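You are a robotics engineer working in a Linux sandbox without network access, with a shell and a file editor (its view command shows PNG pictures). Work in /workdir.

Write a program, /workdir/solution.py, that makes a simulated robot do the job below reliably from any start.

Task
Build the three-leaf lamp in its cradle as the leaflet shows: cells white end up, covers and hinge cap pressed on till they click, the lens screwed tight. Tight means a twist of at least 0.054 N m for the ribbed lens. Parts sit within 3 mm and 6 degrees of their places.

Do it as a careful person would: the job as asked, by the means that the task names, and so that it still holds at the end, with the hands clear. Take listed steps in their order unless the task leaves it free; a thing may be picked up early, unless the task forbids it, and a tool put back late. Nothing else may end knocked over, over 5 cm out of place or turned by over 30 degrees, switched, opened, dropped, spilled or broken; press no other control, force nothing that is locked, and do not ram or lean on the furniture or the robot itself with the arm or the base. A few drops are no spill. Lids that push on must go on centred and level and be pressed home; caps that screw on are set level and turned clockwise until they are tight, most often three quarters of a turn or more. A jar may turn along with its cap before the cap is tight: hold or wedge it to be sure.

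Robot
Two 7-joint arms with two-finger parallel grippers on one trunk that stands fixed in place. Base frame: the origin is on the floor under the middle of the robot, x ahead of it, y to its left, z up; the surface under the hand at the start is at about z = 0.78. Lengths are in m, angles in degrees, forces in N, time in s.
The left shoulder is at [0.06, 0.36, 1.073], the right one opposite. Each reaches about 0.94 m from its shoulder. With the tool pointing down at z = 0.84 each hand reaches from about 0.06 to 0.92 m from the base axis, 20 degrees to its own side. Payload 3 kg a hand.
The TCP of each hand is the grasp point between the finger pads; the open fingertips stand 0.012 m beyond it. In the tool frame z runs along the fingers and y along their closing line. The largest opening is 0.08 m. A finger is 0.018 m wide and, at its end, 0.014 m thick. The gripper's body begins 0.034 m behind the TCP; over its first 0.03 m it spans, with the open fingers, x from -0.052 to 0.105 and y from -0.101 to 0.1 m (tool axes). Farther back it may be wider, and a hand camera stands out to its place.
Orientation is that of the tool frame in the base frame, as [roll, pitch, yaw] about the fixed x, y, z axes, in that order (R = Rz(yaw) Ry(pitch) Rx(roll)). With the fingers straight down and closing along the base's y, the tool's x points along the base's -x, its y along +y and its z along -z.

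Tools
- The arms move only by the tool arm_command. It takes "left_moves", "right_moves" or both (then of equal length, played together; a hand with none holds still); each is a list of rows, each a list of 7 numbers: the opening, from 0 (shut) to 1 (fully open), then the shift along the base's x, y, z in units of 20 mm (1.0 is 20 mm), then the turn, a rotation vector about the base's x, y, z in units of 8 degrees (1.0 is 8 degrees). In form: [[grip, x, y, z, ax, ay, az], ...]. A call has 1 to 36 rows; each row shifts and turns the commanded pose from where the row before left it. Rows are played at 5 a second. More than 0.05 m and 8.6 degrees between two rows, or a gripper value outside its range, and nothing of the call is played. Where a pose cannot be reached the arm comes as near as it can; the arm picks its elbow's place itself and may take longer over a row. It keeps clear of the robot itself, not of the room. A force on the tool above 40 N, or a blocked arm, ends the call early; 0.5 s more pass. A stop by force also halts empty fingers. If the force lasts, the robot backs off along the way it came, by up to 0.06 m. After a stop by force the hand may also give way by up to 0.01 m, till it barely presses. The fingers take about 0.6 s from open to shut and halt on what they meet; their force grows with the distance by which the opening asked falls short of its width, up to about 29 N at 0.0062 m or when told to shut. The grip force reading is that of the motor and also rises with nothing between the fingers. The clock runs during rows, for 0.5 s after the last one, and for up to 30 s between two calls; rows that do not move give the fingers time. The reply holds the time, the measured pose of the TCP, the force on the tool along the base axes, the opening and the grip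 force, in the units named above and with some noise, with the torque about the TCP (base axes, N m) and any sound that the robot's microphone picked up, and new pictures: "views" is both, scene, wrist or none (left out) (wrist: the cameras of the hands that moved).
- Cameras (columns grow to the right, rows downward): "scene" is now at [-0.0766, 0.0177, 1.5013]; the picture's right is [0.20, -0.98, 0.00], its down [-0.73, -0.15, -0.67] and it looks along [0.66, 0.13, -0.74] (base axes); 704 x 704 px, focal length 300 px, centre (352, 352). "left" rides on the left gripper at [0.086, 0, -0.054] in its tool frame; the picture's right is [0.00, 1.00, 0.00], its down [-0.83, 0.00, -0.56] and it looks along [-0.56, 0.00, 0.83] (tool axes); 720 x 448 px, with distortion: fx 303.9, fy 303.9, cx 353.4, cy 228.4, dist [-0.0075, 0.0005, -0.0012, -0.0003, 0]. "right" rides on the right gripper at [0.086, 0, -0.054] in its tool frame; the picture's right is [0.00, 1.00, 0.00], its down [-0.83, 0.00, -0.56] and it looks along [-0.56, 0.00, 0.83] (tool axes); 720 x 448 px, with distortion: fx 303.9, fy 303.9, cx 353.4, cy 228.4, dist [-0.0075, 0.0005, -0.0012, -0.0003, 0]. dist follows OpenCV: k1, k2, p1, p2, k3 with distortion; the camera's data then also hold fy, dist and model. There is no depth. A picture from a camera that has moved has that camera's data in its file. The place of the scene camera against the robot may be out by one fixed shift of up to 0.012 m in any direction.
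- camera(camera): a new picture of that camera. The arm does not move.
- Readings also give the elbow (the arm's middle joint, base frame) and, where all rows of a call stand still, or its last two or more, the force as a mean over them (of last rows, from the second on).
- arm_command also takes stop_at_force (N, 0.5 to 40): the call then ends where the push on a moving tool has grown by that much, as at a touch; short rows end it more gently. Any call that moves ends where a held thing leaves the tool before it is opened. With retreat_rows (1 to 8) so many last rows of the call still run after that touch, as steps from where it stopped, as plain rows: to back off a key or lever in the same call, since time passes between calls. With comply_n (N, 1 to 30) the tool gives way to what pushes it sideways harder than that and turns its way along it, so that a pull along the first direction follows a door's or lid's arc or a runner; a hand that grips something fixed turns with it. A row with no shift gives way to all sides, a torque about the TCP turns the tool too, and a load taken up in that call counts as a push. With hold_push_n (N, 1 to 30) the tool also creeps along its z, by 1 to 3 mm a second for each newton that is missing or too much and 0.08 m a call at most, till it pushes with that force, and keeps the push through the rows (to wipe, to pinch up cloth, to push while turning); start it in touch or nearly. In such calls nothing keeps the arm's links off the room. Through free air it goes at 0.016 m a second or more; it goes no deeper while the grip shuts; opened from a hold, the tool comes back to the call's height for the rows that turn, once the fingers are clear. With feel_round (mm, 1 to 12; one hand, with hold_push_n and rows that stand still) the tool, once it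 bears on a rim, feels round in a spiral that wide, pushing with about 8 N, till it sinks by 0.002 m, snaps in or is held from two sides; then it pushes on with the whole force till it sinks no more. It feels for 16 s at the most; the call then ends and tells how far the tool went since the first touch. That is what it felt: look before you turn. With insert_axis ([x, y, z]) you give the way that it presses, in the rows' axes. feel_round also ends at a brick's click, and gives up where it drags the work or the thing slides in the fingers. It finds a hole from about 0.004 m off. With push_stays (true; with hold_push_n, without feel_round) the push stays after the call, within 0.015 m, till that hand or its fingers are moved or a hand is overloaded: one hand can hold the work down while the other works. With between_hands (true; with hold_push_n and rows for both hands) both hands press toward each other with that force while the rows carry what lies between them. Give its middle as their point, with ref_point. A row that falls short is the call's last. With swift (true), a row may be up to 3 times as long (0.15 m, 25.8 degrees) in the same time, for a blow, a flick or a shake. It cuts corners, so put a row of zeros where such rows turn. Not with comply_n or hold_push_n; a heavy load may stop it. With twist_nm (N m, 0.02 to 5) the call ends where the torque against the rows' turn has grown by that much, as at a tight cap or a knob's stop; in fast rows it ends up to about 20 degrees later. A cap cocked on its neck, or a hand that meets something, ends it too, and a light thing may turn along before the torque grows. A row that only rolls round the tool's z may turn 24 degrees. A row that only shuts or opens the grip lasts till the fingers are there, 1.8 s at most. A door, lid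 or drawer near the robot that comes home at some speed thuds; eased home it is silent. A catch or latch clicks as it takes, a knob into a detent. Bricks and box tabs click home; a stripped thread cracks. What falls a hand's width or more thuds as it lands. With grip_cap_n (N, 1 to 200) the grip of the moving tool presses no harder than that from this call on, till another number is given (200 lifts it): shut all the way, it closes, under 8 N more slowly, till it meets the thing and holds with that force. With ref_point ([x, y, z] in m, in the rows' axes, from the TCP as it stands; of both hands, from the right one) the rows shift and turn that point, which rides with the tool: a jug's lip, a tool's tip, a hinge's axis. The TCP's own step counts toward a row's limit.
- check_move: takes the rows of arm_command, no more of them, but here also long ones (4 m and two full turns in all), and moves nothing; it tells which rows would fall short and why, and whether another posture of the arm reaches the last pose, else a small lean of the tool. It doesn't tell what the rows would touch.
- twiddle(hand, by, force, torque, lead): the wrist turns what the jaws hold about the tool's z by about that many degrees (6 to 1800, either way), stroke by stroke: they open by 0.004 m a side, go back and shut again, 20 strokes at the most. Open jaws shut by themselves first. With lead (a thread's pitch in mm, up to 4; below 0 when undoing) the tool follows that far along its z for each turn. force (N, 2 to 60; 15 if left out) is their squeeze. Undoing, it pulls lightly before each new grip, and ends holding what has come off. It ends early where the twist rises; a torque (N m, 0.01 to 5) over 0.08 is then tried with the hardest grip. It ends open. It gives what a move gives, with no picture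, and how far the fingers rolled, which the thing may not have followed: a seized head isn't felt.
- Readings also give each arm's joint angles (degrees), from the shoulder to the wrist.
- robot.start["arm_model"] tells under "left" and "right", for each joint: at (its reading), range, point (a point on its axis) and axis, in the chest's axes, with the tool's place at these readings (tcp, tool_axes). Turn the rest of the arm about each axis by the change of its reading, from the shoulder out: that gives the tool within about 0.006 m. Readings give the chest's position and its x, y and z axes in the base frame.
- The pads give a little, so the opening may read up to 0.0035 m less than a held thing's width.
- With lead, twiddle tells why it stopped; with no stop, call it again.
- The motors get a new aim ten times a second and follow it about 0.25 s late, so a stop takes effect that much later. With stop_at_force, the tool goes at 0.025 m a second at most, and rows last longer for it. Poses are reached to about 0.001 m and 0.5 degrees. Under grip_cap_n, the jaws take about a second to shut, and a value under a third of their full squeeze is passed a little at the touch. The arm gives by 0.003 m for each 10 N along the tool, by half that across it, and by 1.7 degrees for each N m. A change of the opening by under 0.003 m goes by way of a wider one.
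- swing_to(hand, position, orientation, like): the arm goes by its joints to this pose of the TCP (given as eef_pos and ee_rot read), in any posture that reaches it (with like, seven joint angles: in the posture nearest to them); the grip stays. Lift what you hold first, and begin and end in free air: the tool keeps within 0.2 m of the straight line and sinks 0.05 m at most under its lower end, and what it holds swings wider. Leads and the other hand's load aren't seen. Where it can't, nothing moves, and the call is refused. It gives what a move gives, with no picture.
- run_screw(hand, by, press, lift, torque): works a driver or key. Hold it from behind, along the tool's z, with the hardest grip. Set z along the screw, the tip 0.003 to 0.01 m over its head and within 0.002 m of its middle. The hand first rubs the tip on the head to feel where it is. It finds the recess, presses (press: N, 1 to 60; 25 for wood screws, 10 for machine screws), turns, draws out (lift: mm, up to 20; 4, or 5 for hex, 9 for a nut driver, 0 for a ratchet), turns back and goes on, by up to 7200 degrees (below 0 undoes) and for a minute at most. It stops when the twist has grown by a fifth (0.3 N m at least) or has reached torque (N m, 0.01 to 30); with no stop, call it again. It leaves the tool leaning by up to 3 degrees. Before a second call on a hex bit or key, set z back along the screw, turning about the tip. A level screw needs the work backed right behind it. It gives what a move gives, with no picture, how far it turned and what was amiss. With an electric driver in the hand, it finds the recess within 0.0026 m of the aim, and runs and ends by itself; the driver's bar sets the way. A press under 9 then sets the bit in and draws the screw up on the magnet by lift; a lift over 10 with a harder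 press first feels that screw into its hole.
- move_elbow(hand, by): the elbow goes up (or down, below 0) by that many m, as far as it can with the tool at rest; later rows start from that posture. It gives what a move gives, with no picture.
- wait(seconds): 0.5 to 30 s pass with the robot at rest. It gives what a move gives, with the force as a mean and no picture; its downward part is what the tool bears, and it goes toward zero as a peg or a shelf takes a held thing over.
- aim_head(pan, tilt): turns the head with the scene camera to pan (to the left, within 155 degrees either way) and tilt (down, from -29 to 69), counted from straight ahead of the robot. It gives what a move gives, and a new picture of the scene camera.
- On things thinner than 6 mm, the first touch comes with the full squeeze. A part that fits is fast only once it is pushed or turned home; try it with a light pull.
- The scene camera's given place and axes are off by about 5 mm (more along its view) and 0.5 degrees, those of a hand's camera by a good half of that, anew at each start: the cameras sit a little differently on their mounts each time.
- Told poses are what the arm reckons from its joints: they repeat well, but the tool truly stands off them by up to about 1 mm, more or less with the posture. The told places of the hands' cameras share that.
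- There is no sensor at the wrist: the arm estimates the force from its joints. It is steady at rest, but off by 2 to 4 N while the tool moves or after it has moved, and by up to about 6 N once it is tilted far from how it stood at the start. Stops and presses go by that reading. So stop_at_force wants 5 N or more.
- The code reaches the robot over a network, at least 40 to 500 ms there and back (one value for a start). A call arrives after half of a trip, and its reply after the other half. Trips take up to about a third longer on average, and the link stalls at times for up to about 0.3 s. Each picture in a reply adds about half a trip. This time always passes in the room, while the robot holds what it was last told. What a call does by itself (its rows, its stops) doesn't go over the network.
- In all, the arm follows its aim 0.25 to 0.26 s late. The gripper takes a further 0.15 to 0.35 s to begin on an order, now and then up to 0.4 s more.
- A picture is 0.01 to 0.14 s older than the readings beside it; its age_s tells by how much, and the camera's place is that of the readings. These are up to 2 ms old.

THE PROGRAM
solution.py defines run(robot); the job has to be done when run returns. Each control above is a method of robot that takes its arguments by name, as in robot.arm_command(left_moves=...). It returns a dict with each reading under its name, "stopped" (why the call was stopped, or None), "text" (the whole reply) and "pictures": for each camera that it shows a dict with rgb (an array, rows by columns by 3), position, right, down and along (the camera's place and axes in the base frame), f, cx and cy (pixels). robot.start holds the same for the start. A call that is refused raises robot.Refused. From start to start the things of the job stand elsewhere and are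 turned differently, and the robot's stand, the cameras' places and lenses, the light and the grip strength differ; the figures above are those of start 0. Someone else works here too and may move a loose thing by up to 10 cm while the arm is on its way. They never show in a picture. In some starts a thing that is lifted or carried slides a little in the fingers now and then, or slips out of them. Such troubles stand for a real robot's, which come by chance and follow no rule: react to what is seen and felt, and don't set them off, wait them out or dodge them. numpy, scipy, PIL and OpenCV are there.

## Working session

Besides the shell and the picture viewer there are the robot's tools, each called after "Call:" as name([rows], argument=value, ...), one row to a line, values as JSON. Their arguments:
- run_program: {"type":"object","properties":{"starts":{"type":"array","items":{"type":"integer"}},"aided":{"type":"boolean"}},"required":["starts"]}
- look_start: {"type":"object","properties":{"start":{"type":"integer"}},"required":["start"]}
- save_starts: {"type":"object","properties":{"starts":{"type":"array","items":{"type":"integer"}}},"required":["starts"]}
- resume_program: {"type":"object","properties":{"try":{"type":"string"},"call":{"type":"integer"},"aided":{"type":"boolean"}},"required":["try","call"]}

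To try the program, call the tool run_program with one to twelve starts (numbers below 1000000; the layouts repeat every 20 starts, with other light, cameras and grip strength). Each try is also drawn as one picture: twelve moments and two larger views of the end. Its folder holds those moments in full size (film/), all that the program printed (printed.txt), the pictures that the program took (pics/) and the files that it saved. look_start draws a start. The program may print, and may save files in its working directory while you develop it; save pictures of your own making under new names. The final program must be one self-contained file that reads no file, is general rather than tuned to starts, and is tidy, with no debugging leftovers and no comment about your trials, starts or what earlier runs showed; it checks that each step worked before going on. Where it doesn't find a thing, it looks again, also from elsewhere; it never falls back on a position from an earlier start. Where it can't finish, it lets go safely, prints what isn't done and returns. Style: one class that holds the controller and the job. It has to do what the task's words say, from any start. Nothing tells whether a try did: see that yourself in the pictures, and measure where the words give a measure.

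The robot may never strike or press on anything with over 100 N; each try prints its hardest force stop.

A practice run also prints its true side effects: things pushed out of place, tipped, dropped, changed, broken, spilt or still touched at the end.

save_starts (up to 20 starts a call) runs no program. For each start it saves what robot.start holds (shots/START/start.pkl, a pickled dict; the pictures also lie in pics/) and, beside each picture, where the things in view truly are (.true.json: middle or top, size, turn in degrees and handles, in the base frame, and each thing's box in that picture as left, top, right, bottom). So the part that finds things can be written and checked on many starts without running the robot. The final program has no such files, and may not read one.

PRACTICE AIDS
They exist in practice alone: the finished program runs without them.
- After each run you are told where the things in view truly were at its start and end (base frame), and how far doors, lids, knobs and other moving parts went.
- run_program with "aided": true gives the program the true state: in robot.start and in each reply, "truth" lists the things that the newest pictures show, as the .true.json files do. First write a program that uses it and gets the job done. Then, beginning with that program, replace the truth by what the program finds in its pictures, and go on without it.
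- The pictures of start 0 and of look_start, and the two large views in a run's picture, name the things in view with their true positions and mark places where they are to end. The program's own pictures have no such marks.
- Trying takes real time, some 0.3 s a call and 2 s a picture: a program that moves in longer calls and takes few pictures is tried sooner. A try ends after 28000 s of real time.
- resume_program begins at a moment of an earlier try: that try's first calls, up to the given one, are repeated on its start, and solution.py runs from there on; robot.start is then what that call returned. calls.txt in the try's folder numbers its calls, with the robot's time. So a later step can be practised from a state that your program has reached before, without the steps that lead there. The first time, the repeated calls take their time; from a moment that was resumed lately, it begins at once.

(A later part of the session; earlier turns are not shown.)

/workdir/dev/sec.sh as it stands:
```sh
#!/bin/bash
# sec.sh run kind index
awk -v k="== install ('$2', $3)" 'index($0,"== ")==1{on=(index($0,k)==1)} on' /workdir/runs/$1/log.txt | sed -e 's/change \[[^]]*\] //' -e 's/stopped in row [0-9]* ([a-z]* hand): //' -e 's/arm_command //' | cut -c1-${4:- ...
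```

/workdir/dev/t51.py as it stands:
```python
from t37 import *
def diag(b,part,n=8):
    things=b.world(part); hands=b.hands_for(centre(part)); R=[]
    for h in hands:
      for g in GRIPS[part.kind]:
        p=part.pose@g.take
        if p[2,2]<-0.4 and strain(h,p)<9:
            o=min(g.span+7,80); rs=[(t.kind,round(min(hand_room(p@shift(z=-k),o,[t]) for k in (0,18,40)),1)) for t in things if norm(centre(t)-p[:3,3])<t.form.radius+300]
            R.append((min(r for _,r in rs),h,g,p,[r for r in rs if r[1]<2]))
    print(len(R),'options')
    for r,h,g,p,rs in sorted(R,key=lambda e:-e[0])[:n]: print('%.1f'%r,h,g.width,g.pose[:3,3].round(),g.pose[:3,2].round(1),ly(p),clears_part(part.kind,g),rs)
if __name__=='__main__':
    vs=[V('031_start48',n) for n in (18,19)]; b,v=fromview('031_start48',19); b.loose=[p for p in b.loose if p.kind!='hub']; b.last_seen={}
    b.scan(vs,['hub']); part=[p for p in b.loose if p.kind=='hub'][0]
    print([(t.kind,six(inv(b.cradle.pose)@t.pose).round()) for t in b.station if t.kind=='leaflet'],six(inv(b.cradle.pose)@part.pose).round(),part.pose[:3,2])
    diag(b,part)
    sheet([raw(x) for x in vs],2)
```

Call:
run_program(starts=[43,46,48,60,62,63,65,66], aided=true)

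```text
start 43: the program ran to its end; ended at 888 s after 520 calls; force stops 0; side effects: none; picture: runs/034_start43/film.png
truly, at the start (base frame, m): orange hub middle [0.596, 0.239, 0.825], turned 175.0 degrees; purple cell middle [0.503, 0.295, 0.813], turned -90.0 degrees; grey leaf middle [0.497, 0.365, 0.794], turned 90.0 degrees; light strip middle [0.497, -0.155, 0.8], turned -90.0 degrees; purple cell middle [0.48, 0.242, 0.813], turned -78.0 degrees; grey leaf middle [0.63, 0.442, 0.793], turned -68.0 degrees; light strip middle [0.575, -0.155, 0.8], turned -90.0 degrees; purple cell middle [0.721, 0.052, 0.801], turned 180.0 degrees; grey leaf middle [0.769, 0.37, 0.787], turned -105.0 degrees; light strip middle [0.653, -0.155, 0.8], turned -90.0 degrees; opal cover middle [0.459, -0.32, 0.794], turned 101.0 degrees; opal cover middle [0.571, -0.309, 0.794], turned 47.0 degrees; opal cover middle [0.718, -0.271, 0.791], turned -108.0 degrees; orange hinge cap middle [0.643, 0.146, 0.801], turned -90.0 degrees; ribbed lens middle [0.643, -0.042, 0.801], turned -90.0 degrees; lamp cradle middle [0.572, 0.05, 0.825], turned -90.0 degrees
truly, at the end (base frame, m): orange hub middle [0.558, 0.05, 0.833], turned -89.0 degrees; grey leaf middle [0.631, 0.05, 0.863], turned -1.0 degrees; grey leaf middle [0.512, -0.019, 0.863], turned -121.0 degrees; grey leaf middle [0.512, 0.119, 0.863], turned 120.0 degrees; opal cover middle [0.637, 0.05, 0.872], turned 0.0 degrees; opal cover middle [0.508, 0.125, 0.872], turned 119.0 degrees; opal cover middle [0.508, -0.024, 0.872], turned -120.0 degrees; orange hinge cap middle [0.552, 0.05, 0.881], turned -51.0 degrees; ribbed lens middle [0.552, 0.05, 0.901], turned -96.0 degrees;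 battery middle [0.488, -0.581, 0.793], turned -4.0 degrees; driver board middle [0.509, -0.6, 0.786], turned to -0.0 degrees (shut 0.0, open 170.0); driver board middle [0.562, -0.582, 0.786], turned to -0.0 degrees (shut 0.0, open 170.0); battery middle [0.587, -0.604, 0.793], turned 174.0 degrees; driver board middle [0.481, -0.698, 0.786], turned to -0.0 degrees (shut 0.0, open 170.0); battery middle [0.509, -0.716, 0.793], turned -173.0 degrees; battery middle [0.563, -0.692, 0.793], turned 9.0 degrees
truly, parts that move: green press button slides from 0 (shut) to 5 (open) mm: -0 at the start, -0 to -0 on the way, -0 at the end; battery lead turns from 0 (shut) to 110 (open) degrees: -0 at the start, -0 to -0 on the way, -0 at the end; driver board turns from 0 (shut) to 170 (open) degrees: -0 at the start, -0 to -0 on the way, -0 at the end; driver board turns from 0 (shut) to 170 (open) degrees: -0 at the start, -0 to -0 on the way, -0 at the end; driver board turns from 0 (shut) to 170 (open) degrees: -0 at the start, -0 to -0 on the way, -0 at the end; driver board turns from 0 (shut) to 170 (open) degrees: -0 at the start, -0 to -0 on the way, -0 at the end
setback: the leaf is not where it was
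setback: the leaf is not where it was
setback: the cover does not go into its place
the lamp is built

start 46: the program ran to its end; ended at 843 s after 449 calls; force stops 0; side effects: none; picture: runs/034_start46/film.png
truly, at the start (base frame, m): orange hub middle [0.539, 0.36, 0.825], turned -70.0 degrees; purple cell middle [0.403, 0.395, 0.813], turned -90.0 degrees; grey leaf middle [0.416, 0.477, 0.794], turned -46.0 degrees; light strip middle [0.397, -0.055, 0.8], turned -90.0 degrees; purple cell middle [0.403, 0.35, 0.813], turned -90.0 degrees; grey leaf middle [0.425, 0.585, 0.786], turned -161.0 degrees; light strip middle [0.475, -0.055, 0.8], turned -90.0 degrees; purple cell middle [0.403, 0.305, 0.813], turned -90.0 degrees; grey leaf middle [0.667, 0.457, 0.787], turned 117.0 degrees; light strip middle [0.553, -0.055, 0.8], turned -90.0 degrees; opal cover middle [0.399, -0.288, 0.786], turned -157.0 degrees; opal cover middle [0.493, -0.156, 0.794], turned -2.0 degrees; opal cover middle [0.607, -0.226, 0.791], turned 90.0 degrees; orange hinge cap middle [0.543, 0.246, 0.801], turned -90.0 degrees; ribbed lens middle [0.543, 0.058, 0.801], turned -90.0 degrees; green press button middle [0.746, -0.191, 0.857], slid to -0.0 (shut 0.0, open 0.005)
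truly, at the end (base frame, m): orange hub middle [0.448, 0.155, 0.833], turned 30.0 degrees; grey leaf middle [0.412, 0.219, 0.863], turned 120.0 degrees; grey leaf middle [0.531, 0.15, 0.863], turned -1.0 degrees; grey leaf middle [0.411, 0.082, 0.863], turned -120.0 degrees; opal cover middle [0.537, 0.15, 0.872], turned -1.0 degrees; opal cover middle [0.409, 0.225, 0.872], turned 120.0 degrees; opal cover middle [0.408, 0.076, 0.872], turned -120.0 degrees; orange hinge cap middle [0.451, 0.15, 0.881], turned -111.0 degrees; ribbed lens middle [0.451, 0.15, 0.901], turned -88.0 degrees; battery middle [0.388, -0.481, 0.793], turned -4.0 degrees; driver board middle [0.409, -0.5, 0.786], turned to -0.0 degrees (shut 0.0, open 170.0); battery middle [0.487, -0.504, 0.793], turned 174.0 degrees; battery middle [0.463, -0.592, 0.793], turned 9.0 degrees; battery middle [0.409, -0.616, 0.793], turned -173.0 degrees; driver board middle [0.462, -0.482, 0.786], turned to -0.0 degrees (shut 0.0, open 170.0); driver board middle [0.381, -0.598, 0.786], turned to -0.0 degrees (shut 0.0, open 170.0)
truly, parts that move: green press button slides from 0 (shut) to 5 (open) mm: -0 at the start, -0 to -0 on the way, -0 at the end; press ram slides from 0 (shut) to 105 (open) mm: 0 at the start, 0 to 0 on the way, 0 at the end; battery lead turns from 0 (shut) to 110 (open) degrees: -0 at the start, -0 to -0 on the way, -0 at the end; driver board turns from 0 (shut) to 170 (open) degrees: -0 at the start, -0 to -0 on the way, -0 at the end; driver board turns from 0 (shut) to 170 (open) degrees: -0 at the start, -0 to -0 on the way, -0 at the end; driver board turns from 0 (shut) to 170 (open) degrees: -0 at the start, -0 to -0 on the way, -0 at the end
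setback: the hub slipped out of the fingers
setback: the fingers did not shut on the cover as they should
the lamp is built

start 48: the program ran to its end; ended at 885 s after 428 calls; force stops 0; side effects: none; picture: runs/034_start48/film.png
truly, at the start (base frame, m): orange hub middle [0.763, 0.326, 0.817], turned 73.0 degrees; purple cell middle [0.457, 0.465, 0.787], turned 178.0 degrees; grey leaf middle [0.497, 0.365, 0.794], turned 90.0 degrees; light strip middle [0.497, -0.155, 0.8], turned -90.0 degrees; purple cell middle [0.503, 0.25, 0.813], turned -90.0 degrees; grey leaf middle [0.577, 0.404, 0.794], turned -67.0 degrees; light strip middle [0.575, -0.155, 0.8], turned -90.0 degrees; purple cell middle [0.503, 0.205, 0.813], turned -90.0 degrees; grey leaf middle [0.701, 0.477, 0.786], turned -69.0 degrees; light strip middle [0.653, -0.155, 0.8], turned -90.0 degrees; opal cover middle [0.51, -0.255, 0.794], turned -163.0 degrees; opal cover middle [0.496, -0.398, 0.786], turned -159.0 degrees; opal cover middle [0.687, -0.386, 0.786], turned -30.0 degrees; orange hinge cap middle [0.643, 0.146, 0.801], turned -90.0 degrees; ribbed lens middle [0.748, -0.211, 0.793], turned -153.0 degrees; lamp cradle middle [0.572, 0.05, 0.825], turned -90.0 degrees
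truly, at the end (base frame, m): orange hub middle [0.548, 0.044, 0.833], turned 150.0 degrees; grey leaf middle [0.631, 0.049, 0.863], turned -1.0 degrees; grey leaf middle [0.512, 0.119, 0.863], turned 119.0 degrees; grey leaf middle [0.511, -0.018, 0.863], turned -120.0 degrees; opal cover middle [0.509, 0.125, 0.872], turned -60.0 degrees; opal cover middle [0.637, 0.049, 0.872], turned 179.0 degrees; opal cover middle [0.508, -0.024, 0.872], turned 60.0 degrees; orange hinge cap middle [0.551, 0.05, 0.881], turned -37.0 degrees; ribbed lens middle [0.551, 0.05, 0.901], turned -91.0 degrees; battery middle [0.488, -0.581, 0.793], turned -4.0 degrees; driver board middle [0.509, -0.6, 0.786], turned to -0.0 degrees (shut 0.0, open 170.0); driver board middle [0.562, -0.582, 0.786], turned to -0.0 degrees (shut 0.0, open 170.0); battery middle [0.587, -0.604, 0.793], turned 174.0 degrees; driver board middle [0.481, -0.698, 0.786], turned to -0.0 degrees (shut 0.0, open 170.0); battery middle [0.509, -0.716, 0.793], turned -173.0 degrees; battery middle [0.563, -0.692, 0.793], turned 9.0 degrees
truly, parts that move: green press button slides from 0 (shut) to 5 (open) mm: -0 at the start, -0 to -0 on the way, -0 at the end; battery lead turns from 0 (shut) to 110 (open) degrees: -0 at the start, -0 to -0 on the way, 0 at the end; driver board turns from 0 (shut) to 170 (open) degrees: -0 at the start, -0 to -0 on the way, -0 at the end; driver board turns from 0 (shut) to 170 (open) degrees: -0 at the start, -0 to -0 on the way, -0 at the end; driver board turns from 0 (shut) to 170 (open) degrees: -0 at the start, -0 to -0 on the way, -0 at the end
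the lamp is built

start 60: the program ran to its end; ended at 743 s after 410 calls; force stops 0; side effects: none; picture: runs/034_start60/film.png
truly, at the start (base frame, m): orange hub middle [0.7, 0.494, 0.817], turned 157.0 degrees; purple cell middle [0.453, 0.395, 0.813], turned -90.0 degrees; grey leaf middle [0.413, 0.555, 0.786], turned 17.0 degrees; light strip middle [0.447, -0.055, 0.8], turned -90.0 degrees; purple cell middle [0.453, 0.35, 0.813], turned -90.0 degrees; grey leaf middle [0.524, 0.558, 0.791], turned -87.0 degrees; light strip middle [0.525, -0.055, 0.8], turned -90.0 degrees; purple cell middle [0.498, 0.291, 0.813], turned -51.0 degrees; grey leaf middle [0.603, 0.465, 0.794], turned 90.0 degrees; light strip middle [0.603, -0.055, 0.8], turned -90.0 degrees; opal cover middle [0.69, -0.121, 0.786], turned 56.0 degrees; opal cover middle [0.448, -0.157, 0.794], turned 54.0 degrees; opal cover middle [0.586, -0.308, 0.786], turned 34.0 degrees; orange hinge cap middle [0.593, 0.246, 0.801], turned -90.0 degrees; ribbed lens middle [0.593, 0.058, 0.801], turned -90.0 degrees; green press button middle [0.796, -0.191, 0.857], slid to -0.0 (shut 0.0, open 0.005)
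truly, at the end (base frame, m): orange hub middle [0.498, 0.144, 0.833], turned 151.0 degrees; grey leaf middle [0.581, 0.15, 0.863], turned -1.0 degrees; grey leaf middle [0.462, 0.219, 0.863], turned 120.0 degrees; grey leaf middle [0.462, 0.082, 0.863], turned -121.0 degrees; opal cover middle [0.458, 0.076, 0.872], turned 60.0 degrees; opal cover middle [0.587, 0.15, 0.872], turned 0.0 degrees; opal cover middle [0.458, 0.225, 0.872], turned 120.0 degrees; orange hinge cap middle [0.501, 0.15, 0.881], turned -36.0 degrees; ribbed lens middle [0.501, 0.15, 0.901], turned -97.0 degrees; battery middle [0.438, -0.481, 0.793], turned -4.0 degrees; driver board middle [0.459, -0.5, 0.786], turned to -0.0 degrees (shut 0.0, open 170.0); driver board middle [0.431, -0.598, 0.786], turned to -0.0 degrees (shut 0.0, open 170.0); battery middle [0.459, -0.616, 0.793], turned -173.0 degrees; battery middle [0.513, -0.592, 0.793], turned 9.0 degrees; driver board middle [0.512, -0.482, 0.786], turned to -0.0 degrees (shut 0.0, open 170.0); battery middle [0.537, -0.504, 0.793], turned 174.0 degrees
truly, parts that move: green press button slides from 0 (shut) to 5 (open) mm: -0 at the start, -0 to -0 on the way, -0 at the end; battery lead turns from 0 (shut) to 110 (open) degrees: -0 at the start, -0 to -0 on the way, 0 at the end; driver board turns from 0 (shut) to 170 (open) degrees: -0 at the start, -0 to -0 on the way, -0 at the end; driver board turns from 0 (shut) to 170 (open) degrees: -0 at the start, -0 to -0 on the way, -0 at the end; driver board turns from 0 (shut) to 170 (open) degrees: -0 at the start, -0 to -0 on the way, -0 at the end
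the lamp is built

start 62: the program ran to its end; ended at 712 s after 405 calls; force stops 0; side effects: none; picture: runs/034_start62/film.png
truly, at the start (base frame, m): orange hub middle [0.639, 0.16, 0.825], turned -70.0 degrees; purple cell middle [0.521, 0.344, 0.805], turned -85.0 degrees; grey leaf middle [0.713, 0.328, 0.791], turned -98.0 degrees; light strip middle [0.497, -0.255, 0.8], turned -90.0 degrees; purple cell middle [0.511, 0.131, 0.813], turned -100.0 degrees; grey leaf middle [0.575, 0.265, 0.794], turned 90.0 degrees; light strip middle [0.575, -0.255, 0.8], turned -90.0 degrees; purple cell middle [0.524, 0.088, 0.813], turned 2.0 degrees; grey leaf middle [0.653, 0.265, 0.794], turned 90.0 degrees; light strip middle [0.653, -0.255, 0.8], turned -90.0 degrees; opal cover middle [0.462, -0.454, 0.791], turned 93.0 degrees; opal cover middle [0.575, -0.372, 0.794], turned -90.0 degrees; opal cover middle [0.671, -0.396, 0.794], turned -84.0 degrees; orange hinge cap middle [0.643, 0.046, 0.801], turned -90.0 degrees; ribbed lens middle [0.643, -0.142, 0.801], turned -90.0 degrees; lamp leaflet middle [0.818, -0.057, 0.913], turned -92.0 degrees
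truly, at the end (base frame, m): orange hub middle [0.548, -0.044, 0.833], turned 30.0 degrees; grey leaf middle [0.511, 0.02, 0.863], turned 120.0 degrees; grey leaf middle [0.631, -0.05, 0.863], turned -1.0 degrees; grey leaf middle [0.511, -0.118, 0.863], turned -120.0 degrees; opal cover middle [0.508, -0.124, 0.872], turned 60.0 degrees; opal cover middle [0.637, -0.05, 0.872], turned -180.0 degrees; opal cover middle [0.508, 0.025, 0.872], turned -61.0 degrees; orange hinge cap middle [0.551, -0.05, 0.881], turned -61.0 degrees; ribbed lens middle [0.551, -0.05, 0.901], turned -116.0 degrees; battery middle [0.488, -0.68, 0.793], turned -4.0 degrees; driver board middle [0.509, -0.7, 0.786], turned to -0.0 degrees (shut 0.0, open 170.0); driver board middle [0.562, -0.682, 0.786], turned to -0.0 degrees (shut 0.0, open 170.0); battery middle [0.587, -0.704, 0.793], turned 174.0 degrees
truly, parts that move: battery lead turns from 0 (shut) to 110 (open) degrees: -0 at the start, -0 to -0 on the way, -0 at the end; green press button slides from 0 (shut) to 5 (open) mm: -0 at the start, -0 to -0 on the way, -0 at the end; driver board turns from 0 (shut) to 170 (open) degrees: -0 at the start, -0 to -0 on the way, -0 at the end; driver board turns from 0 (shut) to 170 (open) degrees: -0 at the start, -0 to -0 on the way, -0 at the end
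the lamp is built

start 63: the program ran to its end; ended at 717 s after 447 calls; force stops 0; side effects: none; picture: runs/034_start63/film.png
truly, at the start (base frame, m): orange hub middle [0.596, 0.239, 0.825], turned 175.0 degrees; purple cell middle [0.503, 0.295, 0.813], turned -90.0 degrees; grey leaf middle [0.497, 0.365, 0.794], turned 90.0 degrees; light strip middle [0.497, -0.155, 0.8], turned -90.0 degrees; purple cell middle [0.48, 0.242, 0.813], turned -78.0 degrees; grey leaf middle [0.63, 0.442, 0.793], turned -68.0 degrees; light strip middle [0.575, -0.155, 0.8], turned -90.0 degrees; purple cell middle [0.721, 0.052, 0.801], turned 180.0 degrees; grey leaf middle [0.769, 0.37, 0.787], turned -105.0 degrees; light strip middle [0.653, -0.155, 0.8], turned -90.0 degrees; opal cover middle [0.459, -0.32, 0.794], turned 101.0 degrees; opal cover middle [0.571, -0.309, 0.794], turned 47.0 degrees; opal cover middle [0.718, -0.271, 0.791], turned -108.0 degrees; orange hinge cap middle [0.643, 0.146, 0.801], turned -90.0 degrees; ribbed lens middle [0.643, -0.042, 0.801], turned -90.0 degrees; lamp cradle middle [0.572, 0.05, 0.825], turned -90.0 degrees
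truly, at the end (base frame, m): orange hub middle [0.558, 0.05, 0.833], turned -89.0 degrees; grey leaf middle [0.631, 0.05, 0.863], turned -1.0 degrees; grey leaf middle [0.512, -0.018, 0.863], turned -120.0 degrees; grey leaf middle [0.512, 0.119, 0.863], turned 120.0 degrees; opal cover middle [0.638, 0.05, 0.872], turned -1.0 degrees; opal cover middle [0.508, 0.125, 0.872], turned 119.0 degrees; opal cover middle [0.508, -0.024, 0.872], turned -120.0 degrees; orange hinge cap middle [0.551, 0.05, 0.881], turned -45.0 degrees; ribbed lens middle [0.551, 0.05, 0.901], turned -94.0 degrees; battery middle [0.488, -0.581, 0.793], turned -4.0 degrees; driver board middle [0.509, -0.6, 0.786], turned to -0.0 degrees (shut 0.0, open 170.0); driver board middle [0.562, -0.582, 0.786], turned to -0.0 degrees (shut 0.0, open 170.0); battery middle [0.587, -0.604, 0.793], turned 174.0 degrees; driver board middle [0.481, -0.698, 0.786], turned to -0.0 degrees (shut 0.0, open 170.0); battery middle [0.509, -0.716, 0.793], turned -173.0 degrees; battery middle [0.563, -0.692, 0.793], turned 9.0 degrees
truly, parts that move: battery lead turns from 0 (shut) to 110 (open) degrees: -0 at the start, -0 to -0 on the way, -0 at the end; green press button slides from 0 (shut) to 5 (open) mm: -0 at the start, -0 to -0 on the way, -0 at the end; driver board turns from 0 (shut) to 170 (open) degrees: -0 at the start, -0 to -0 on the way, -0 at the end; driver board turns from 0 (shut) to 170 (open) degrees: -0 at the start, -0 to -0 on the way, -0 at the end; driver board turns from 0 (shut) to 170 (open) degrees: -0 at the start, -0 to -0 on the way, -0 at the end; driver board turns from 0 (shut) to 170 (open) degrees: -0 at the start, -0 to -0 on the way, -0 at the end
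the lamp is built

start 65: the program ran to its end; ended at 792 s after 449 calls; force stops 0; side effects: none; picture: runs/034_start65/film.png
truly, at the start (base frame, m): orange hub middle [0.639, 0.26, 0.825], turned -70.0 degrees; purple cell middle [0.503, 0.295, 0.813], turned -90.0 degrees; grey leaf middle [0.472, 0.436, 0.794], turned 58.0 degrees; light strip middle [0.497, -0.155, 0.8], turned -90.0 degrees; purple cell middle [0.503, 0.25, 0.813], turned -90.0 degrees; grey leaf middle [0.575, 0.365, 0.794], turned 90.0 degrees; light strip middle [0.575, -0.155, 0.8], turned -90.0 degrees; purple cell middle [0.524, 0.204, 0.813], turned 100.0 degrees; grey leaf middle [0.728, 0.403, 0.786], turned 94.0 degrees; light strip middle [0.653, -0.155, 0.8], turned -90.0 degrees; opal cover middle [0.497, -0.272, 0.794], turned -90.0 degrees; opal cover middle [0.575, -0.272, 0.794], turned -90.0 degrees; opal cover middle [0.644, -0.357, 0.791], turned 97.0 degrees; orange hinge cap middle [0.643, 0.146, 0.801], turned -90.0 degrees; ribbed lens middle [0.748, -0.226, 0.793], turned -103.0 degrees; lamp cradle middle [0.572, 0.05, 0.825], turned -90.0 degrees
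truly, at the end (base frame, m): orange hub middle [0.548, 0.056, 0.833], turned 30.0 degrees; grey leaf middle [0.631, 0.05, 0.863], turned 0.0 degrees; grey leaf middle [0.512, 0.12, 0.863], turned 120.0 degrees; grey leaf middle [0.511, -0.018, 0.863], turned -120.0 degrees; opal cover middle [0.637, 0.05, 0.872], turned -180.0 degrees; opal cover middle [0.509, 0.125, 0.872], turned -60.0 degrees; opal cover middle [0.508, -0.024, 0.872], turned 59.0 degrees; orange hinge cap middle [0.551, 0.05, 0.881], turned -59.0 degrees; ribbed lens middle [0.551, 0.05, 0.901], turned -43.0 degrees; battery middle [0.488, -0.58, 0.793], turned -4.0 degrees; driver board middle [0.509, -0.6, 0.786], turned to -0.0 degrees (shut 0.0, open 170.0); driver board middle [0.562, -0.582, 0.786], turned to -0.0 degrees (shut 0.0, open 170.0); battery middle [0.587, -0.604, 0.793], turned 174.0 degrees; driver board middle [0.482, -0.698, 0.786], turned to -0.0 degrees (shut 0.0, open 170.0); battery middle [0.509, -0.716, 0.793], turned -173.0 degrees; battery middle [0.563, -0.692, 0.793], turned 9.0 degrees
truly, parts that move: green press button slides from 0 (shut) to 5 (open) mm: -0 at the start, -0 to -0 on the way, -0 at the end; battery lead turns from 0 (shut) to 110 (open) degrees: -0 at the start, -0 to -0 on the way, 0 at the end; driver board turns from 0 (shut) to 170 (open) degrees: -0 at the start, -0 to -0 on the way, -0 at the end; driver board turns from 0 (shut) to 170 (open) degrees: -0 at the start, -0 to -0 on the way, -0 at the end; driver board turns from 0 (shut) to 170 (open) degrees: -0 at the start, -0 to -0 on the way, -0 at the end
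the lamp is built

start 66: the program ran to its end; ended at 748 s after 453 calls; force stops 1, the hardest at 43 N; side effects: none; picture: runs/034_start66/film.png
truly, at the start (base frame, m): orange hub middle [0.539, 0.36, 0.825], turned -70.0 degrees; purple cell middle [0.403, 0.395, 0.813], turned -90.0 degrees; grey leaf middle [0.416, 0.477, 0.794], turned -46.0 degrees; light strip middle [0.397, -0.055, 0.8], turned -90.0 degrees; purple cell middle [0.403, 0.35, 0.813], turned -90.0 degrees; grey leaf middle [0.425, 0.585, 0.786], turned -161.0 degrees; light strip middle [0.475, -0.055, 0.8], turned -90.0 degrees; purple cell middle [0.403, 0.305, 0.813], turned -90.0 degrees; grey leaf middle [0.667, 0.457, 0.787], turned 117.0 degrees; light strip middle [0.553, -0.055, 0.8], turned -90.0 degrees; opal cover middle [0.399, -0.288, 0.786], turned -157.0 degrees; opal cover middle [0.493, -0.156, 0.794], turned -2.0 degrees; opal cover middle [0.607, -0.226, 0.791], turned 90.0 degrees; orange hinge cap middle [0.543, 0.246, 0.801], turned -90.0 degrees; ribbed lens middle [0.543, 0.058, 0.801], turned -90.0 degrees; lamp leaflet middle [0.715, 0.135, 0.913], turned -89.0 degrees
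truly, at the end (base frame, m): orange hub middle [0.447, 0.156, 0.833], turned 30.0 degrees; grey leaf middle [0.411, 0.22, 0.863], turned 120.0 degrees; grey leaf middle [0.53, 0.151, 0.863], turned -1.0 degrees; grey leaf middle [0.41, 0.082, 0.863], turned -120.0 degrees; opal cover middle [0.537, 0.151, 0.872], turned -1.0 degrees; opal cover middle [0.408, 0.225, 0.872], turned 120.0 degrees; opal cover middle [0.407, 0.077, 0.872], turned 59.0 degrees; orange hinge cap middle [0.45, 0.15, 0.881], turned -40.0 degrees; ribbed lens middle [0.45, 0.15, 0.901], turned -87.0 degrees; battery middle [0.388, -0.481, 0.793], turned -4.0 degrees; driver board middle [0.409, -0.5, 0.786], turned to -0.0 degrees (shut 0.0, open 170.0); battery middle [0.487, -0.504, 0.793], turned 174.0 degrees; battery middle [0.463, -0.592, 0.793], turned 9.0 degrees; battery middle [0.409, -0.616, 0.793], turned -173.0 degrees; driver board middle [0.462, -0.482, 0.786], turned to -0.0 degrees (shut 0.0, open 170.0); driver board middle [0.381, -0.598, 0.786], turned to -0.0 degrees (shut 0.0, open 170.0)
truly, parts that move: press ram slides from 0 (shut) to 105 (open) mm: 0 at the start, 0 to 0 on the way, 0 at the end; battery lead turns from 0 (shut) to 110 (open) degrees: -0 at the start, -0 to -0 on the way, -0 at the end; green press button slides from 0 (shut) to 5 (open) mm: -0 at the start, -0 to -0 on the way, -0 at the end; driver board turns from 0 (shut) to 170 (open) degrees: -0 at the start, -0 to -0 on the way, -0 at the end; driver board turns from 0 (shut) to 170 (open) degrees: -0 at the start, -0 to -0 on the way, -0 at the end; driver board turns from 0 (shut) to 170 (open) degrees: -0 at the start, -0 to -0 on the way, -0 at the end
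setback: the fingers did not shut on the cover as they should
setback: the cap does not sit right
the lamp is built
```

```bash
cd /workdir; cat dev/mc1.txt; pgrep -af mc.py; python dev/sum.py 034
```

```text
hub {(False, 'direct'): 46, (True, 'direct'): 43, (True, 'drag'): 2, (True, 'aside'): 3, (True, 'over'): 6} max t 6
    [(4, 'drag', [-10, 127]), (52, 'drag', [3, 213])]
cell {(True, 'over'): 33, (True, 'aside'): 13, (False, 'direct'): 39, (True, 'drag'): 9, (True, 'NONE'): 3, (True, 'direct'): 3} max t 68
    [(5, 'drag', [1, 83]), (13, 'NONE', [16, 74]), (17, 'NONE', [105, -33]), (23, 'drag', [143, -32]), (26, 'drag', [-5, 141]), (28, 'drag', [37, 128]), (37, 'NONE', [138, -29]), (48, 'drag', [-114, 154]), (56, 'drag', [-106, 227]), (82, 'drag', [5, 98]), (95, 'drag', [-4, 174]), (98, 'drag', [34, 107])]
leaf {(False, 'direct'): 99, (False, 'drag'): 1} max t 47
    [(91, 'drag', [277, 375])]
strip {(False, 'direct'): 72, (False, 'drag'): 27, (False, 'NONE'): 1} max t 12
    [(2, 'drag', [-79, -122]), (3, 'drag', [-9, -136]), (6, 'drag', [-12, -137]), (7, 'drag', [-3, -118]), (8, 'drag', [-23, -123]), (10, 'drag', [127, -253]), (11, 'drag', [4, -129]), (16, 'drag', [-8, -190]), (18, 'drag', [-7, -130]), (19, 'drag', [-5, -130]), (29, 'drag', [-13, -141]), (35, 'drag', [-20, -176]), (44, 'drag', [-56, -147]), (48, 'drag', [25, -151]), (54, 'drag', [13, -136]), (60, 'NONE', [15, -204]), (63, 'drag', [11, -148]), (65, 'drag', [-18, -147]), (71, 'drag', [-32, -137]), (74, 'drag', [187, -217]), (75, 'drag', [-9, -142]), (77, 'drag', [58, -220]), (78, 'drag', [-24, -155]), (85, 'drag', [-74, -122]), (88, 'drag', [-31, -118]), (89, 'drag', [24, -111]), (92, 'drag', [-45, -155]), (94, 'drag', [-89, -142])]
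cover {(False, 'direct'): 96, (False, 'drag'): 4} max t 20
    [(19, 'drag', [200, -417]), (39, 'drag', [202, -431]), (40, 'drag', [51, -546]), (42, 'drag', [203, -291])]
cap {(False, 'drag'): 31, (False, 'direct'): 68, (False, 'NONE'): 1} max t 11
    [(0, 'drag', [61, 59]), (3, 'drag', [61, 78]), (4, 'drag', [107, 56]), (6, 'drag', [41, 83]), (9, 'NONE', [127, 60]), (14, 'drag', [47, 94]), (15, 'drag', [53, 71]), (16, 'drag', [38, 71]), (17, 'drag', [116, 62]), (20, 'drag', [35, 88]), (24, 'drag', [24, 93]), (34, 'drag', [96, 54]), (39, 'drag', [25, 95]), (41, 'drag', [21, 91]), (42, 'drag', [81, 61]), (45, 'drag', [33, 66]), (51, 'drag', [-1, 101]), (56, 'drag', [88, 65]), (64, 'drag', [81, 65]), (66, 'drag', [48, 52]), (68, 'drag', [4, 105]), (69, 'drag', [34, 64]), (71, 'drag', [64, 63]), (76, 'drag', [87, 61]), (80, 'drag', [90, 65]), (84, 'drag', [127, 65]), (85, 'drag', [2, 109]), (86, 'drag', [61, 68]), (91, 'drag', [54, 77]), (92, 'drag', [65, 75]), (94, 'drag', [121, 68]), (99, 'drag', [23, 93])]
lens {(False, 'direct'): 97, (False, 'drag'): 3} max t 10
    [(75, 'drag', [102, -52]), (93, 'drag', [23, -62]), (94, 'drag', [196, -226])]
034_start43 ['cell,2:set down', 'leaf,2:SETBACK the leaf is not where it was call 201 v 70', 'leaf,2:SETBACK the leaf is not where it was call 210 v 73', 'cover,2:SETBACK the cover does not go into its place call 422 v 150', 'cover,2:set down', 'cover,2:26 held'] SS_S_S | rolled ['719.0', '2.0'] | worst misfit 1.2 1.2 merit 0.58 end call 520 t 888.1 cpu 180
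034_start46 ['hub,0:miss', 'hub,0:SETBACK the hub slipped out of the fingers call 37 v 15', 'cover,2:SETBACK the fingers did not shut on the cover as they should'] _SSS_S | rolled ['741.0', '2.0'] | worst misfit 1.5 1.2 merit 0.51 end call 449 t 843.3 cpu 131
034_start48 ['cell,0:hand over'] S_SS_S | rolled ['709.0', '2.0'] | worst misfit 1.7 1.5 merit 0.53 end call 428 t 884.4 cpu 148
034_start60 [] SSS_S | rolled ['682.0', '2.0'] | worst misfit 1.8 1.4 merit 0.44 end call 410 t 743.1 cpu 111
034_start62 [] SSS_S | rolled ['709.0', '2.0'] | worst misfit 1.0 0.9 merit 0.61 end call 405 t 712.3 cpu 102
034_start63 ['cell,2:set down', 'cover,2:16 held'] SSS_S | rolled ['719.0', '2.0'] | worst misfit 1.6 1.3 merit 0.57 end call 447 t 717.2 cpu 172
034_start65 ['leaf,1:18 held', 'leaf,2:12 held'] SSS_S | rolled ['709.0', '2.0'] | worst misfit 1.6 1.2 merit 0.49 end call 449 t 791.6 cpu 120
034_start66 ['cover,1:SETBACK the fingers did not shut on the cover as they should', 'cap,0:SETBACK the cap does not sit right call 391 v 134'] SSS_S | rolled ['683.0', '2.0'] | worst misfit 3.5 2.9 merit 0.59 end call 453 t 747.6 cpu 126
```

```bash
cd /workdir; dev/sec.sh 034_start43 leaf 2 200 | head -30; echo ------; dev/sec.sh 034_start43 cover 2 190 | head -70
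```

```text
== install ('leaf', 2) call 194 t 342.1 cpu 118 v 67 snaps 0
  located v69 leaf 0.66  (776.4 506.8 802.1 | yaw 89.2 tilt 121.5) e-t [141.   71.    5.5] y-68.0 t9
  plan aside left cost 12.46 grip [-20.  -17.    6.5] [-0.  1. -0.] cam 1.0 twist [0. 0. 0.] w 13 open 27 drop None cpu 0
  grasp v70 (776.4 506.8 802.1 | yaw 89.2 tilt 121.5) e-t [141.   71.    5.5] y-68.0 t9 width 26.6
  SETBACK the leaf is not where it was call 201 v 70
== install ('leaf', 2) call 203 t 358.9 cpu 122 v 70 snaps 0
  located v72 leaf 0.66  (773.8 651.4 806.0 | yaw 91.9 tilt 121.7) e-t [138.  215.6   9.9] y-68.0 t9
  plan aside left cost 12.63 grip [-20.  -17.    6.5] [-0.  1. -0.] cam 1.0 twist [0. 0. 0.] w 13 open 27 drop None cpu 0
  grasp v73 (773.8 651.4 806.0 | yaw 91.9 tilt 121.7) e-t [138.  215.6   9.9] y-68.0 t9 width 26.6
  SETBACK the leaf is not where it was call 210 v 73
== install ('leaf', 2) call 212 t 375.5 cpu 124 v 73 snaps 0
  located v75 leaf 1.02  (632.2 435.3 787.0 | yaw 112.4 tilt 9.0) e-t [-0.1  0.1 -0.5] y-68.0 t9
  plan direct left cost 2.47 grip [ 0.  -0.  14.5] [-0.  0. -1.] cam 1.0 twist [0. 0. 0.] w 40 open 54 drop 0 cpu 0
   #221 left [632.5 438.5 801.7] F [-0.6, 0.8, 0.5] w 0.0535 stop: None heard: None
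  grasp v76 (631.9 436.0 787.4 | yaw 112.0 tilt 8.8) e-t [-0.4  0.8 -0.1] y-68.0 t9 width 39.2
   held v77 to place (-0.5 -0.4 35.1 | yaw 0.1 tilt 0.2) e-t [-0.2 -0.1  0. ] y-120.0 t1 bias [ 0.2  0.2 -0. ] hub [ 0.2 -0.4 -0.3]
   held v78 to place (1.1 0.6 13.2 | yaw 0.3 tilt 0.6) e-t [ 0.7 -0.3  0.2] y-120.0 t1 bias [0.4 0.3 0. ] hub [ 0.1 -0.4 -0.3]
   held v79 to place (0.3 0.2 10.1 | yaw 0.2 tilt 0.4) e-t [ 0.6 -0.2  0.1] y-120.0 t0 bias [ 0.5  0.5 -0. ] hub [ 0.1 -0.6 -0.2]
   #231 left [508.6 -23.3 871.4] F [0.3, 0.9, -0.3] w 0.0392 stop: F heard: None
   held v80 to place (0.4 -0.1 0.4 | yaw 0.3 tilt 0.0) e-t [0.9 0.8 0.3] y-120.0 t0 bias [ 0.5  0.5 -0. ] hub [-0.4 -0.3  0. ]
  inspect v81 0.77 (-0.4 -0.3 0.4 | yaw -0.0 tilt 0.2) misfit 0.6 0.6 e-t [0.2 1.  0.4] y-120.0 t0 bias [0.5 0.3 0.1] hub [-0.5 -0.  -0.1]
------
== install ('cover', 2) call 360 t 585.0 cpu 151 v 122 snaps 2
  located v124 cover 0.95  (716.8 -269.8 785.3 | yaw 72.1 tilt 19.0) e-t [-0.2  0.6  0.5] y-108.0 t18
  plan direct right cost 11.93 grip [-10.9   0.   19.8] [ 0.3  0.  -0.9] cam -0.9 twist [15. -1. 24.] w 40 open 66 drop 0 cpu 5
   #369 right [ 716.7 -280.8  805. ] F [1.1, -0.3, 1.1] w 0.0659 stop: None heard: None
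  grasp v125 (717.0 -269.6 785.2 | yaw 72.2 tilt 18.9) e-t [0.  0.7 0.3] y-108.0 t18 width 39.3
   held v126 to place (3.9 1.3 35.2 | yaw 1.2 tilt 7.0) e-t [0.6 1.5 0.1] y-118.0 t7 bias [ 0.3 -0.1  0.1] hub [ 0.2 -0.3 -0.3]
   held v127 to place (1.6 -0.3 10.4 | yaw -0.2 tilt 0.7) e-t [1.4 1.2 0.3] y-120.0 t1 bias [ 0.4 -0.4 -0. ] hub [ 0.2 -0.3 -0.3]
   held v128 to place (1.6 -0.4 6.8 | yaw -0.2 tilt 0.2) e-t [1.4 1.1 0.8] y-120.0 t0 bias [ 0.4 -0.1 -0. ] hub [ 0.2 -0.3 -0.3]
   #379 right [500.9 -35.4 886.1] F [2.2, 0.0, 0.2] w 0.0393 stop: F heard: None
   held v129 to place (3.0 0.1 3.1 | yaw -0.7 tilt 0.5) e-t [1.7 2.6 0. ] y-120.0 t0 bias [ 0.3 -0.  -0.1] hub [ 0.2 -0.3 -0.3]
   held v130 to place (2.1 -0.4 14.8 | yaw -0.3 tilt 0.4) e-t [ 1.6  1.6 -0.3] y-120.0 t0 bias [ 0.6 -0.1 -0.1] hub [ 0.2 -0.3 -0.3]
   held v131 to place (0.9 -0.8 10.0 | yaw -0.2 tilt 0.4) e-t [ 1.4  1.4 -0.1] y-120.0 t0 bias [ 0.5 -0.2 -0.2] hub [ 0.2 -0.3 -0.3]
   held v132 to place (1.4 -0.5 6.6 | yaw -0.3 tilt 0.4) e-t [1.4 2.  0.5] y-120.0 t0 bias [ 0.5 -0.3 -0.2] hub [ 0.2 -0.3 -0.3]
   #387 right [500.7 -35.6 886.3] F [1.0, -0.4, 0.4] w 0.0393 stop: F heard: None
   held v133 to place (2.9 -0.1 3.1 | yaw -0.8 tilt 0.4) e-t [1.8 2.5 0. ] y-120.0 t0 bias [ 0.5 -0.1 -0.2] hub [ 0.2 -0.3 -0.3]
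   held v134 to place (3.8 -0.6 15.0 | yaw -0.3 tilt 0.6) e-t [ 2.7  4.  -0.1] y-120.0 t0 bias [ 0.6 -0.1 -0.1] hub [ 0.2 -0.3 -0.3]
   held v135 to place (1.3 0.4 9.8 | yaw 0.2 tilt 0.2) e-t [ 2.5  3.3 -0.3] y-119.0 t1 bias [0.6 0.  0. ] hub [ 0.2 -0.3 -0.3]
   held v136 to place (1.2 0.4 6.6 | yaw -0.0 tilt 0.3) e-t [ 2.6  4.2 -0.4] y-119.0 t1 bias [ 0.5  0.  -0.1] hub [ 0.2 -0.3 -0.3]
   #395 right [499.2 -38.  886.7] F [-1.0, -1.9, 1.5] w 0.0392 stop: F heard: None
   held v137 to place (-0.6 -0.3 2.4 | yaw -0.8 tilt 2.5) e-t [ 1.4  2.5 -0.7] y-120.0 t3 bias [ 0.7 -0.1 -0.4] hub [ 0.2 -0.3 -0.3]
   held v138 to place (-1.6 -0.5 14.1 | yaw -0.8 tilt 2.6) e-t [ 1.1  1.6 -0. ] y-120.0 t3 bias [ 0.5 -0.2 -0.3] hub [ 0.2 -0.3 -0.3]
   held v139 to place (1.6 -1.0 10.2 | yaw 0.3 tilt 0.2) e-t [0.9 1.9 0.1] y-119.0 t0 bias [ 0.5 -0.2 -0.1] hub [ 0.2 -0.3 -0.3]
   held v140 to place (1.5 -1.1 6.8 | yaw 0.2 tilt 0.1) e-t [1.  1.7 0.7] y-119.0 t0 bias [ 0.3  0.2 -0.3] hub [ 0.2 -0.3 -0.3]
   #403 right [501.2 -36.8 886.8] F [0.1, 0.5, 2.0] w 0.0392 stop: F heard: None
   held v141 to place (2.9 -0.8 3.5 | yaw -0.5 tilt 0.6) e-t [1.4 3.2 0.4] y-119.0 t0 bias [ 0.5  0.2 -0.4] hub [ 0.2 -0.3 -0.3]
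   held v142 to place (2.3 -1.0 15.9 | yaw -0.6 tilt 0.4) e-t [1.3 2.6 0.8] y-119.0 t0 bias [ 0.5 -0.1 -0.1] hub [ 0.2 -0.3 -0.3]
   held v143 to place (1.6 -1.0 9.5 | yaw -0.2 tilt 0.4) e-t [1.9 2.9 0.4] y-119.0 t1 bias [ 0.7 -0.3  0.2] hub [ 0.2 -0.3 -0.3]
   held v144 to place (1.5 -1.1 6.9 | yaw -0.4 tilt 0.5) e-t [1.9 2.8 0.8] y-119.0 t1 bias [ 0.3 -0.1 -0.1] hub [ 0.2 -0.3 -0.3]
   #411 right [500.4 -37.9 886.6] F [-0.8, 0.5, 0.7] w 0.0392 stop: F heard: None
   held v145 to place (2.2 -0.7 3.5 | yaw -0.6 tilt 0.5) e-t [2.  3.6 0.4] y-119.0 t0 bias [ 0.6  0.  -0.1] hub [ 0.2 -0.3 -0.3]
   held v146 to place (2.2 -0.9 15.4 | yaw -0.6 tilt 0.4) e-t [2.2 3.5 0.3] y-119.0 t0 bias [ 0.6 -0.2 -0.2] hub [ 0.2 -0.3 -0.3]
   held v147 to place (0.3 -0.3 10.0 | yaw -0.2 tilt 0.7) e-t [1.6 4.1 0.9] y-119.0 t1 bias [ 0.6  0.  -0.2] hub [ 0.2 -0.3 -0.3]
   held v148 to place (-0.6 -0.7 7.0 | yaw -0.2 tilt 0.1) e-t [1.6 3.1 0.9] y-119.0 t1 bias [ 0.5 -0.1 -0.2] hub [ 0.2 -0.3 -0.3]
   #419 right [499.4 -40.8 887.2] F [-0.8, -1.5, -1.7] w 0.0393 stop: F heard: None
   held v149 to place (-2.5 -1.9 3.5 | yaw -0.0 tilt 1.5) e-t [1.8 2.  0.4] y-119.0 t2 bias [ 0.6 -0.3 -0.2] hub [ 0.2 -0.3 -0.3]
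   held v150 to place (-3.7 -2.5 15.1 | yaw -0.3 tilt 1.4) e-t [ 1.7  0.7 -0. ] y-119.0 t2 bias [ 0.6 -0.1  0.1] hub [ 0.2 -0.3 -0.3]
  SETBACK the cover does not go into its place call 422 v 150
  set down
   held v151 to place (-17.5 4.5 40.6 | yaw 0.7 tilt 0.4) e-t [ 1.   1.2 -0.3] y-90.0 t25 bias [ 0.6 -0.1  0.1] hub [ 0.2 -0.3 -0.3]
   #431 right [ 551.1 -280.2  826. ] F [1.7, 0.5, 2.1] w 0.0392 stop: F heard: None
   at (551.0 -273.3 803.6 | yaw 89.6 tilt 24.8)
== install ('cover', 2) call 433 t 676.3 cpu 167 v 151 snaps 2
  located v153 cover 1.01 flat (551.1 -278.1 787.2 | yaw 88.8 tilt 0.1) e-t [ 1.1 -0.1 -0.3] y-91.0 t0
  plan direct right cost 1.89 grip [-0.  0. 17.] [ 0.  0. -1.] cam -1.0 twist [0. 0. 0.] w 40 open 54 drop 0 cpu 0
   #442 right [ 549.2 -277.8  804.2] F [1.8, 1.0, 0.2] w 0.054 stop: None heard: None
  grasp v154 (550.2 -277.7 787.8 | yaw 88.6 tilt 0.2) e-t [0.2 0.3 0.3] y-91.0 t0 width 39.1
   held v155 to place (-0.1 0.2 33.5 | yaw 0.2 tilt 0.5) e-t [1.  0.1 0.4] y-120.0 t0 bias [ 0.5 -0.4  0.1] hub [ 0.2 -0.3 -0.3]
   held v156 to place (-0.2 -0.0 9.6 | yaw 0.1 tilt 0.4) e-t [0.2 1.  0.6] y-120.0 t0 bias [ 0.4 -0.  -0.1] hub [ 0.2 -0.3 -0.3]
   held v157 to place (-0.1 0.0 6.9 | yaw 0.1 tilt 0.1) e-t [0.2 1.  0.8] y-120.0 t0 bias [ 0.4 -0.2  0.1] hub [ 0.2 -0.3 -0.3]
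   #452 right [508.9 -24.6 882.7] F [3.2, 1.5, 0.7] w 0.0391 stop: F heard: None
   held v158 to place (0.2 0.0 1.8 | yaw 0.1 tilt 0.1) e-t [0.3 0.3 0.8] y-120.0 t0 bias [ 0.2 -0.3  0.1] hub [ 0.2 -0.3 -0.3]
  inspect v159 0.93 (-0.3 0.4 1.0 | yaw 0.8 tilt 0.3) misfit 1.2 1.2 e-t [ 0.4  0.5 -0.1] y-120.0 t0 bias [ 0.3 -0.2 -0. ] hub [-0.4  0.2  1.1]
```

```bash
cd /workdir; dev/sec.sh 034_start46 cover 2 200 | head -12; echo ------; dev/sec.sh 034_start66 cover 1 200 | head -12; echo -----; dev/sec.sh 034_start66 cap 0 200 | head -50; grep -n "4[0-9]\.[0-9]\]" runs/034_start66/log.txt | grep " F " | cut -c1-200 | head
```

```text
== install ('cover', 2) call 346 t 579.0 cpu 106 v 116 snaps 2
  located v118 cover 0.95  (605.0 -226.6 784.9 | yaw 90.0 tilt 19.4) e-t [ 0.2 -0.7  0. ] y90.0 t18
  plan direct right cost 14.05 grip [24.9  0.  19.8] [-0.3  0.  -0.9] cam -0.9 twist [ 19.   2. -36.] w 40 open 75 drop 0 cpu 5
   #356 right [ 608.  -201.4  804.3] F [-1.6, -1.6, 0.7] w 0.0751 stop: None heard: None
  grasp v119 (604.9 -226.3 784.8 | yaw 89.8 tilt 18.6) e-t [-0.1 -0.3 -0. ] y90.0 t18 width 0.0
  SETBACK the fingers did not shut on the cover as they should call 357 v 119
== install ('cover', 2) call 359 t 609.2 cpu 112 v 119 snaps 2
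  located v123 cover 1.03 flat (639.0 -244.3 779.7 | yaw 121.6 tilt 0.1) e-t [ 0.  -0.3 -0.8] y122.0 t0
  plan direct right cost 6.65 grip [21. -0. 18.] [-0.  0. -1.] cam 1.0 twist [ -0.   0. -28.] w 40 open 69 drop 0 cpu 4
   #373 right [ 627.9 -226.8  798.5] F [-2.9, -0.3, 0.3] w 0.069 stop: None heard: None
  grasp v124 (638.5 -245.0 780.0 | yaw 121.6 tilt 0.2) e-t [-0.5 -1.  -0.5] y122.0 t0 width 39.4
   held v125 to place (2.8 0.7 31.5 | yaw -2.3 tilt 0.7) e-t [ 0.5  1.1 -0.1] y-122.0 t1 bias [-0.8 -1.  -0.5] hub [ 0.3 -0.2 -0.2]
------
== install ('cover', 1) call 302 t 443.1 cpu 91 v 105 snaps 1
  located v107 cover 0.95  (605.3 -225.6 785.2 | yaw 90.0 tilt 19.4) e-t [0.4 0.4 0.4] y90.0 t18
  plan direct right cost 13.89 grip [-24.9   0.   19.8] [ 0.3  0.  -0.9] cam -0.9 twist [19. -2. 36.] w 40 open 75 drop 0 cpu 5
   #311 right [ 608.3 -249.4  804.7] F [-0.6, 0.6, -0.7] w 0.075 stop: None heard: None
  grasp v108 (606.1 -225.6 784.6 | yaw 89.7 tilt 19.5) e-t [ 1.2  0.4 -0.3] y90.0 t18 width 0.0
  SETBACK the fingers did not shut on the cover as they should call 312 v 108
== install ('cover', 1) call 314 t 471.9 cpu 98 v 108 snaps 1
  located v110 cover 1.02 flat (492.6 -155.1 787.8 | yaw -1.7 tilt 0.1) e-t [0.6 0.9 0.3] y-2.0 t0
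  plan direct right cost 1.91 grip [-0.  0. 17.] [ 0.  0. -1.] cam -1.0 twist [0. 0. 0.] w 40 open 54 drop 0 cpu 0
   #323 right [ 492.2 -155.6  804.9] F [-1.1, 1.2, -0.2] w 0.054 stop: None heard: None
  grasp v111 (492.6 -155.4 787.6 | yaw -1.6 tilt 0.2) e-t [0.6 0.6 0.1] y-2.0 t0 width 39.0
   held v112 to place (1.1 -0.3 32.6 | yaw 0.1 tilt 0.1) e-t [ 0.4  1.8 -0. ] y120.0 t0 bias [ 0.4  0.2 -0.3] hub [-0.5 -0.4  0.2]
-----
== install ('cap', 0) call 362 t 540.1 cpu 107 v 124 snaps 3
  located v126 cap 0.97 flat (542.9 246.1 788.0 | yaw -0.2 tilt 0.0) e-t [0.9 0.1 0.2] y-90.0 t0
  plan direct left cost 2.57 grip [-0. -0. 20.] [ 0.  0. -1.] cam -0.0 twist [0. 0. 0.] w 53.8 open 68 drop 5 cpu 2
   #372 left [542.  246.5 807.9] F [1.0, 0.7, 0.5] w 0.068 stop: None heard: None
  grasp v127 (542.5 246.2 788.6 | yaw 170.9 tilt 0.1) e-t [0.5 0.2 0.8] y-90.0 t0 width 52.6
   held v128 to place (-1.0 0.7 39.3 | yaw -0.2 tilt 0.8) e-t [1.2 0.1 0.8] y-50.0 t0 bias [ 1.  -0.5  0.2] hub [ 0.3  0.4 -0. ]
   held v129 to place (-0.3 0.1 19.9 | yaw 0.4 tilt 0.2) e-t [1.2 0.2 1.3] y-50.0 t1 bias [ 1.  -0.4  0.3] hub [ 0.3  0.4 -0. ]
   held v130 to place (-0.2 0.2 17.2 | yaw -0.3 tilt 0.1) e-t [1.2 0.2 1.6] y-50.0 t1 bias [ 1.1 -0.1  0.2] hub [ 0.3  0.4 -0. ]
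   #382 left [450.8 149.6 896.5] F [0.5, -0.8, 0.6] w 0.0524 stop: None heard: None
   held v131 to place (-0.2 0.0 5.2 | yaw -0.2 tilt 0.0) e-t [ 1.1 -0.7  0.6] y-50.0 t1 bias [ 1.2 -0.2  0.2] hub [ 0.3  0.4 -0. ]
  inspect v132 0.70 (2.2 0.7 1.6 | yaw 0.0 tilt 1.9) misfit 3.2 2.9 e-t [ 1.9 -0.7 -0. ] y-50.0 t2 bias [ 1.4 -0.3  0.2] hub [ 0.3  0.4 -0. ]
  inspect v134 0.65 (3.0 0.7 1.3 | yaw 0.1 tilt 1.1) misfit 3.5 2.1 e-t [ 1.6 -1.1 -0.2] y-50.0 t2 bias [ 1.1 -0.5 -0.1] hub [ 0.3  0.4 -0. ]
  SETBACK the cap does not sit right call 391 v 134
== install ('cap', 0) call 393 t 584.4 cpu 113 v 134 snaps 3
  located v136 cap 0.75  (449.8 147.2 870.9 | yaw -150.2 tilt 1.7) e-t [ 1.6 -1.1  0. ] y-50.0 t2
  plan direct left cost 3.20 grip [ 0.9  1.5 19.8] [-0.1 -0.2 -1. ] cam 0.5 twist [0. 0. 0.] w 53.8 open 68 drop 2.5 cpu 5
   #402 left [447.7 149.4 891.3] F [1.2, 0.6, 0.5] w 0.068 stop: None heard: None
  grasp v137 (449.6 147.9 871.1 | yaw 50.2 tilt 2.0) e-t [ 1.4 -0.5  0.3] y-50.0 t2 width 52.8
   held v138 to place (-0.1 -0.5 41.9 | yaw -0.8 tilt 0.8) e-t [ 1.5 -0.1  1.3] y-41.0 t0 bias [ 1.5 -0.3 -0.1] hub [ 0.3  0.4 -0. ]
   held v139 to place (-0.4 0.5 20.0 | yaw -0.1 tilt 0.2) e-t [1.4 0.1 1.5] y-40.0 t0 bias [ 1.3 -0.7  0.1] hub [ 0.3  0.4 -0. ]
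   held v140 to place (0.4 -0.4 17.0 | yaw -0.3 tilt 0.2) e-t [1.5 0.3 1.5] y-40.0 t0 bias [ 1.4 -0.3  0.1] hub [ 0.3  0.4 -0. ]
   #412 left [449.7 151.1 890.9] F [0.5, -0.2, 0.6] w 0.0528 stop: None heard: None
   held v141 to place (-0.1 -0.2 2.3 | yaw -0.2 tilt 0.3) e-t [1.  0.1 1.8] y-40.0 t0 bias [ 1.3 -0.6  0.3] hub [ 0.3  0.4 -0. ]
  inspect v142 0.68 (0.1 -0.0 1.0 | yaw -0.0 tilt 0.2) misfit 0.1 1.2 e-t [ 1.9 -0.6  1.5] y-40.0 t0 bias [ 1.7 -0.2  0.2] hub [ 0.3  0.4 -0. ]
21:   #35 arm_command left [532.7 354.  844.1] F [-0.3, 0.0, 1.7] w 0.0699 stop: None heard: None
```

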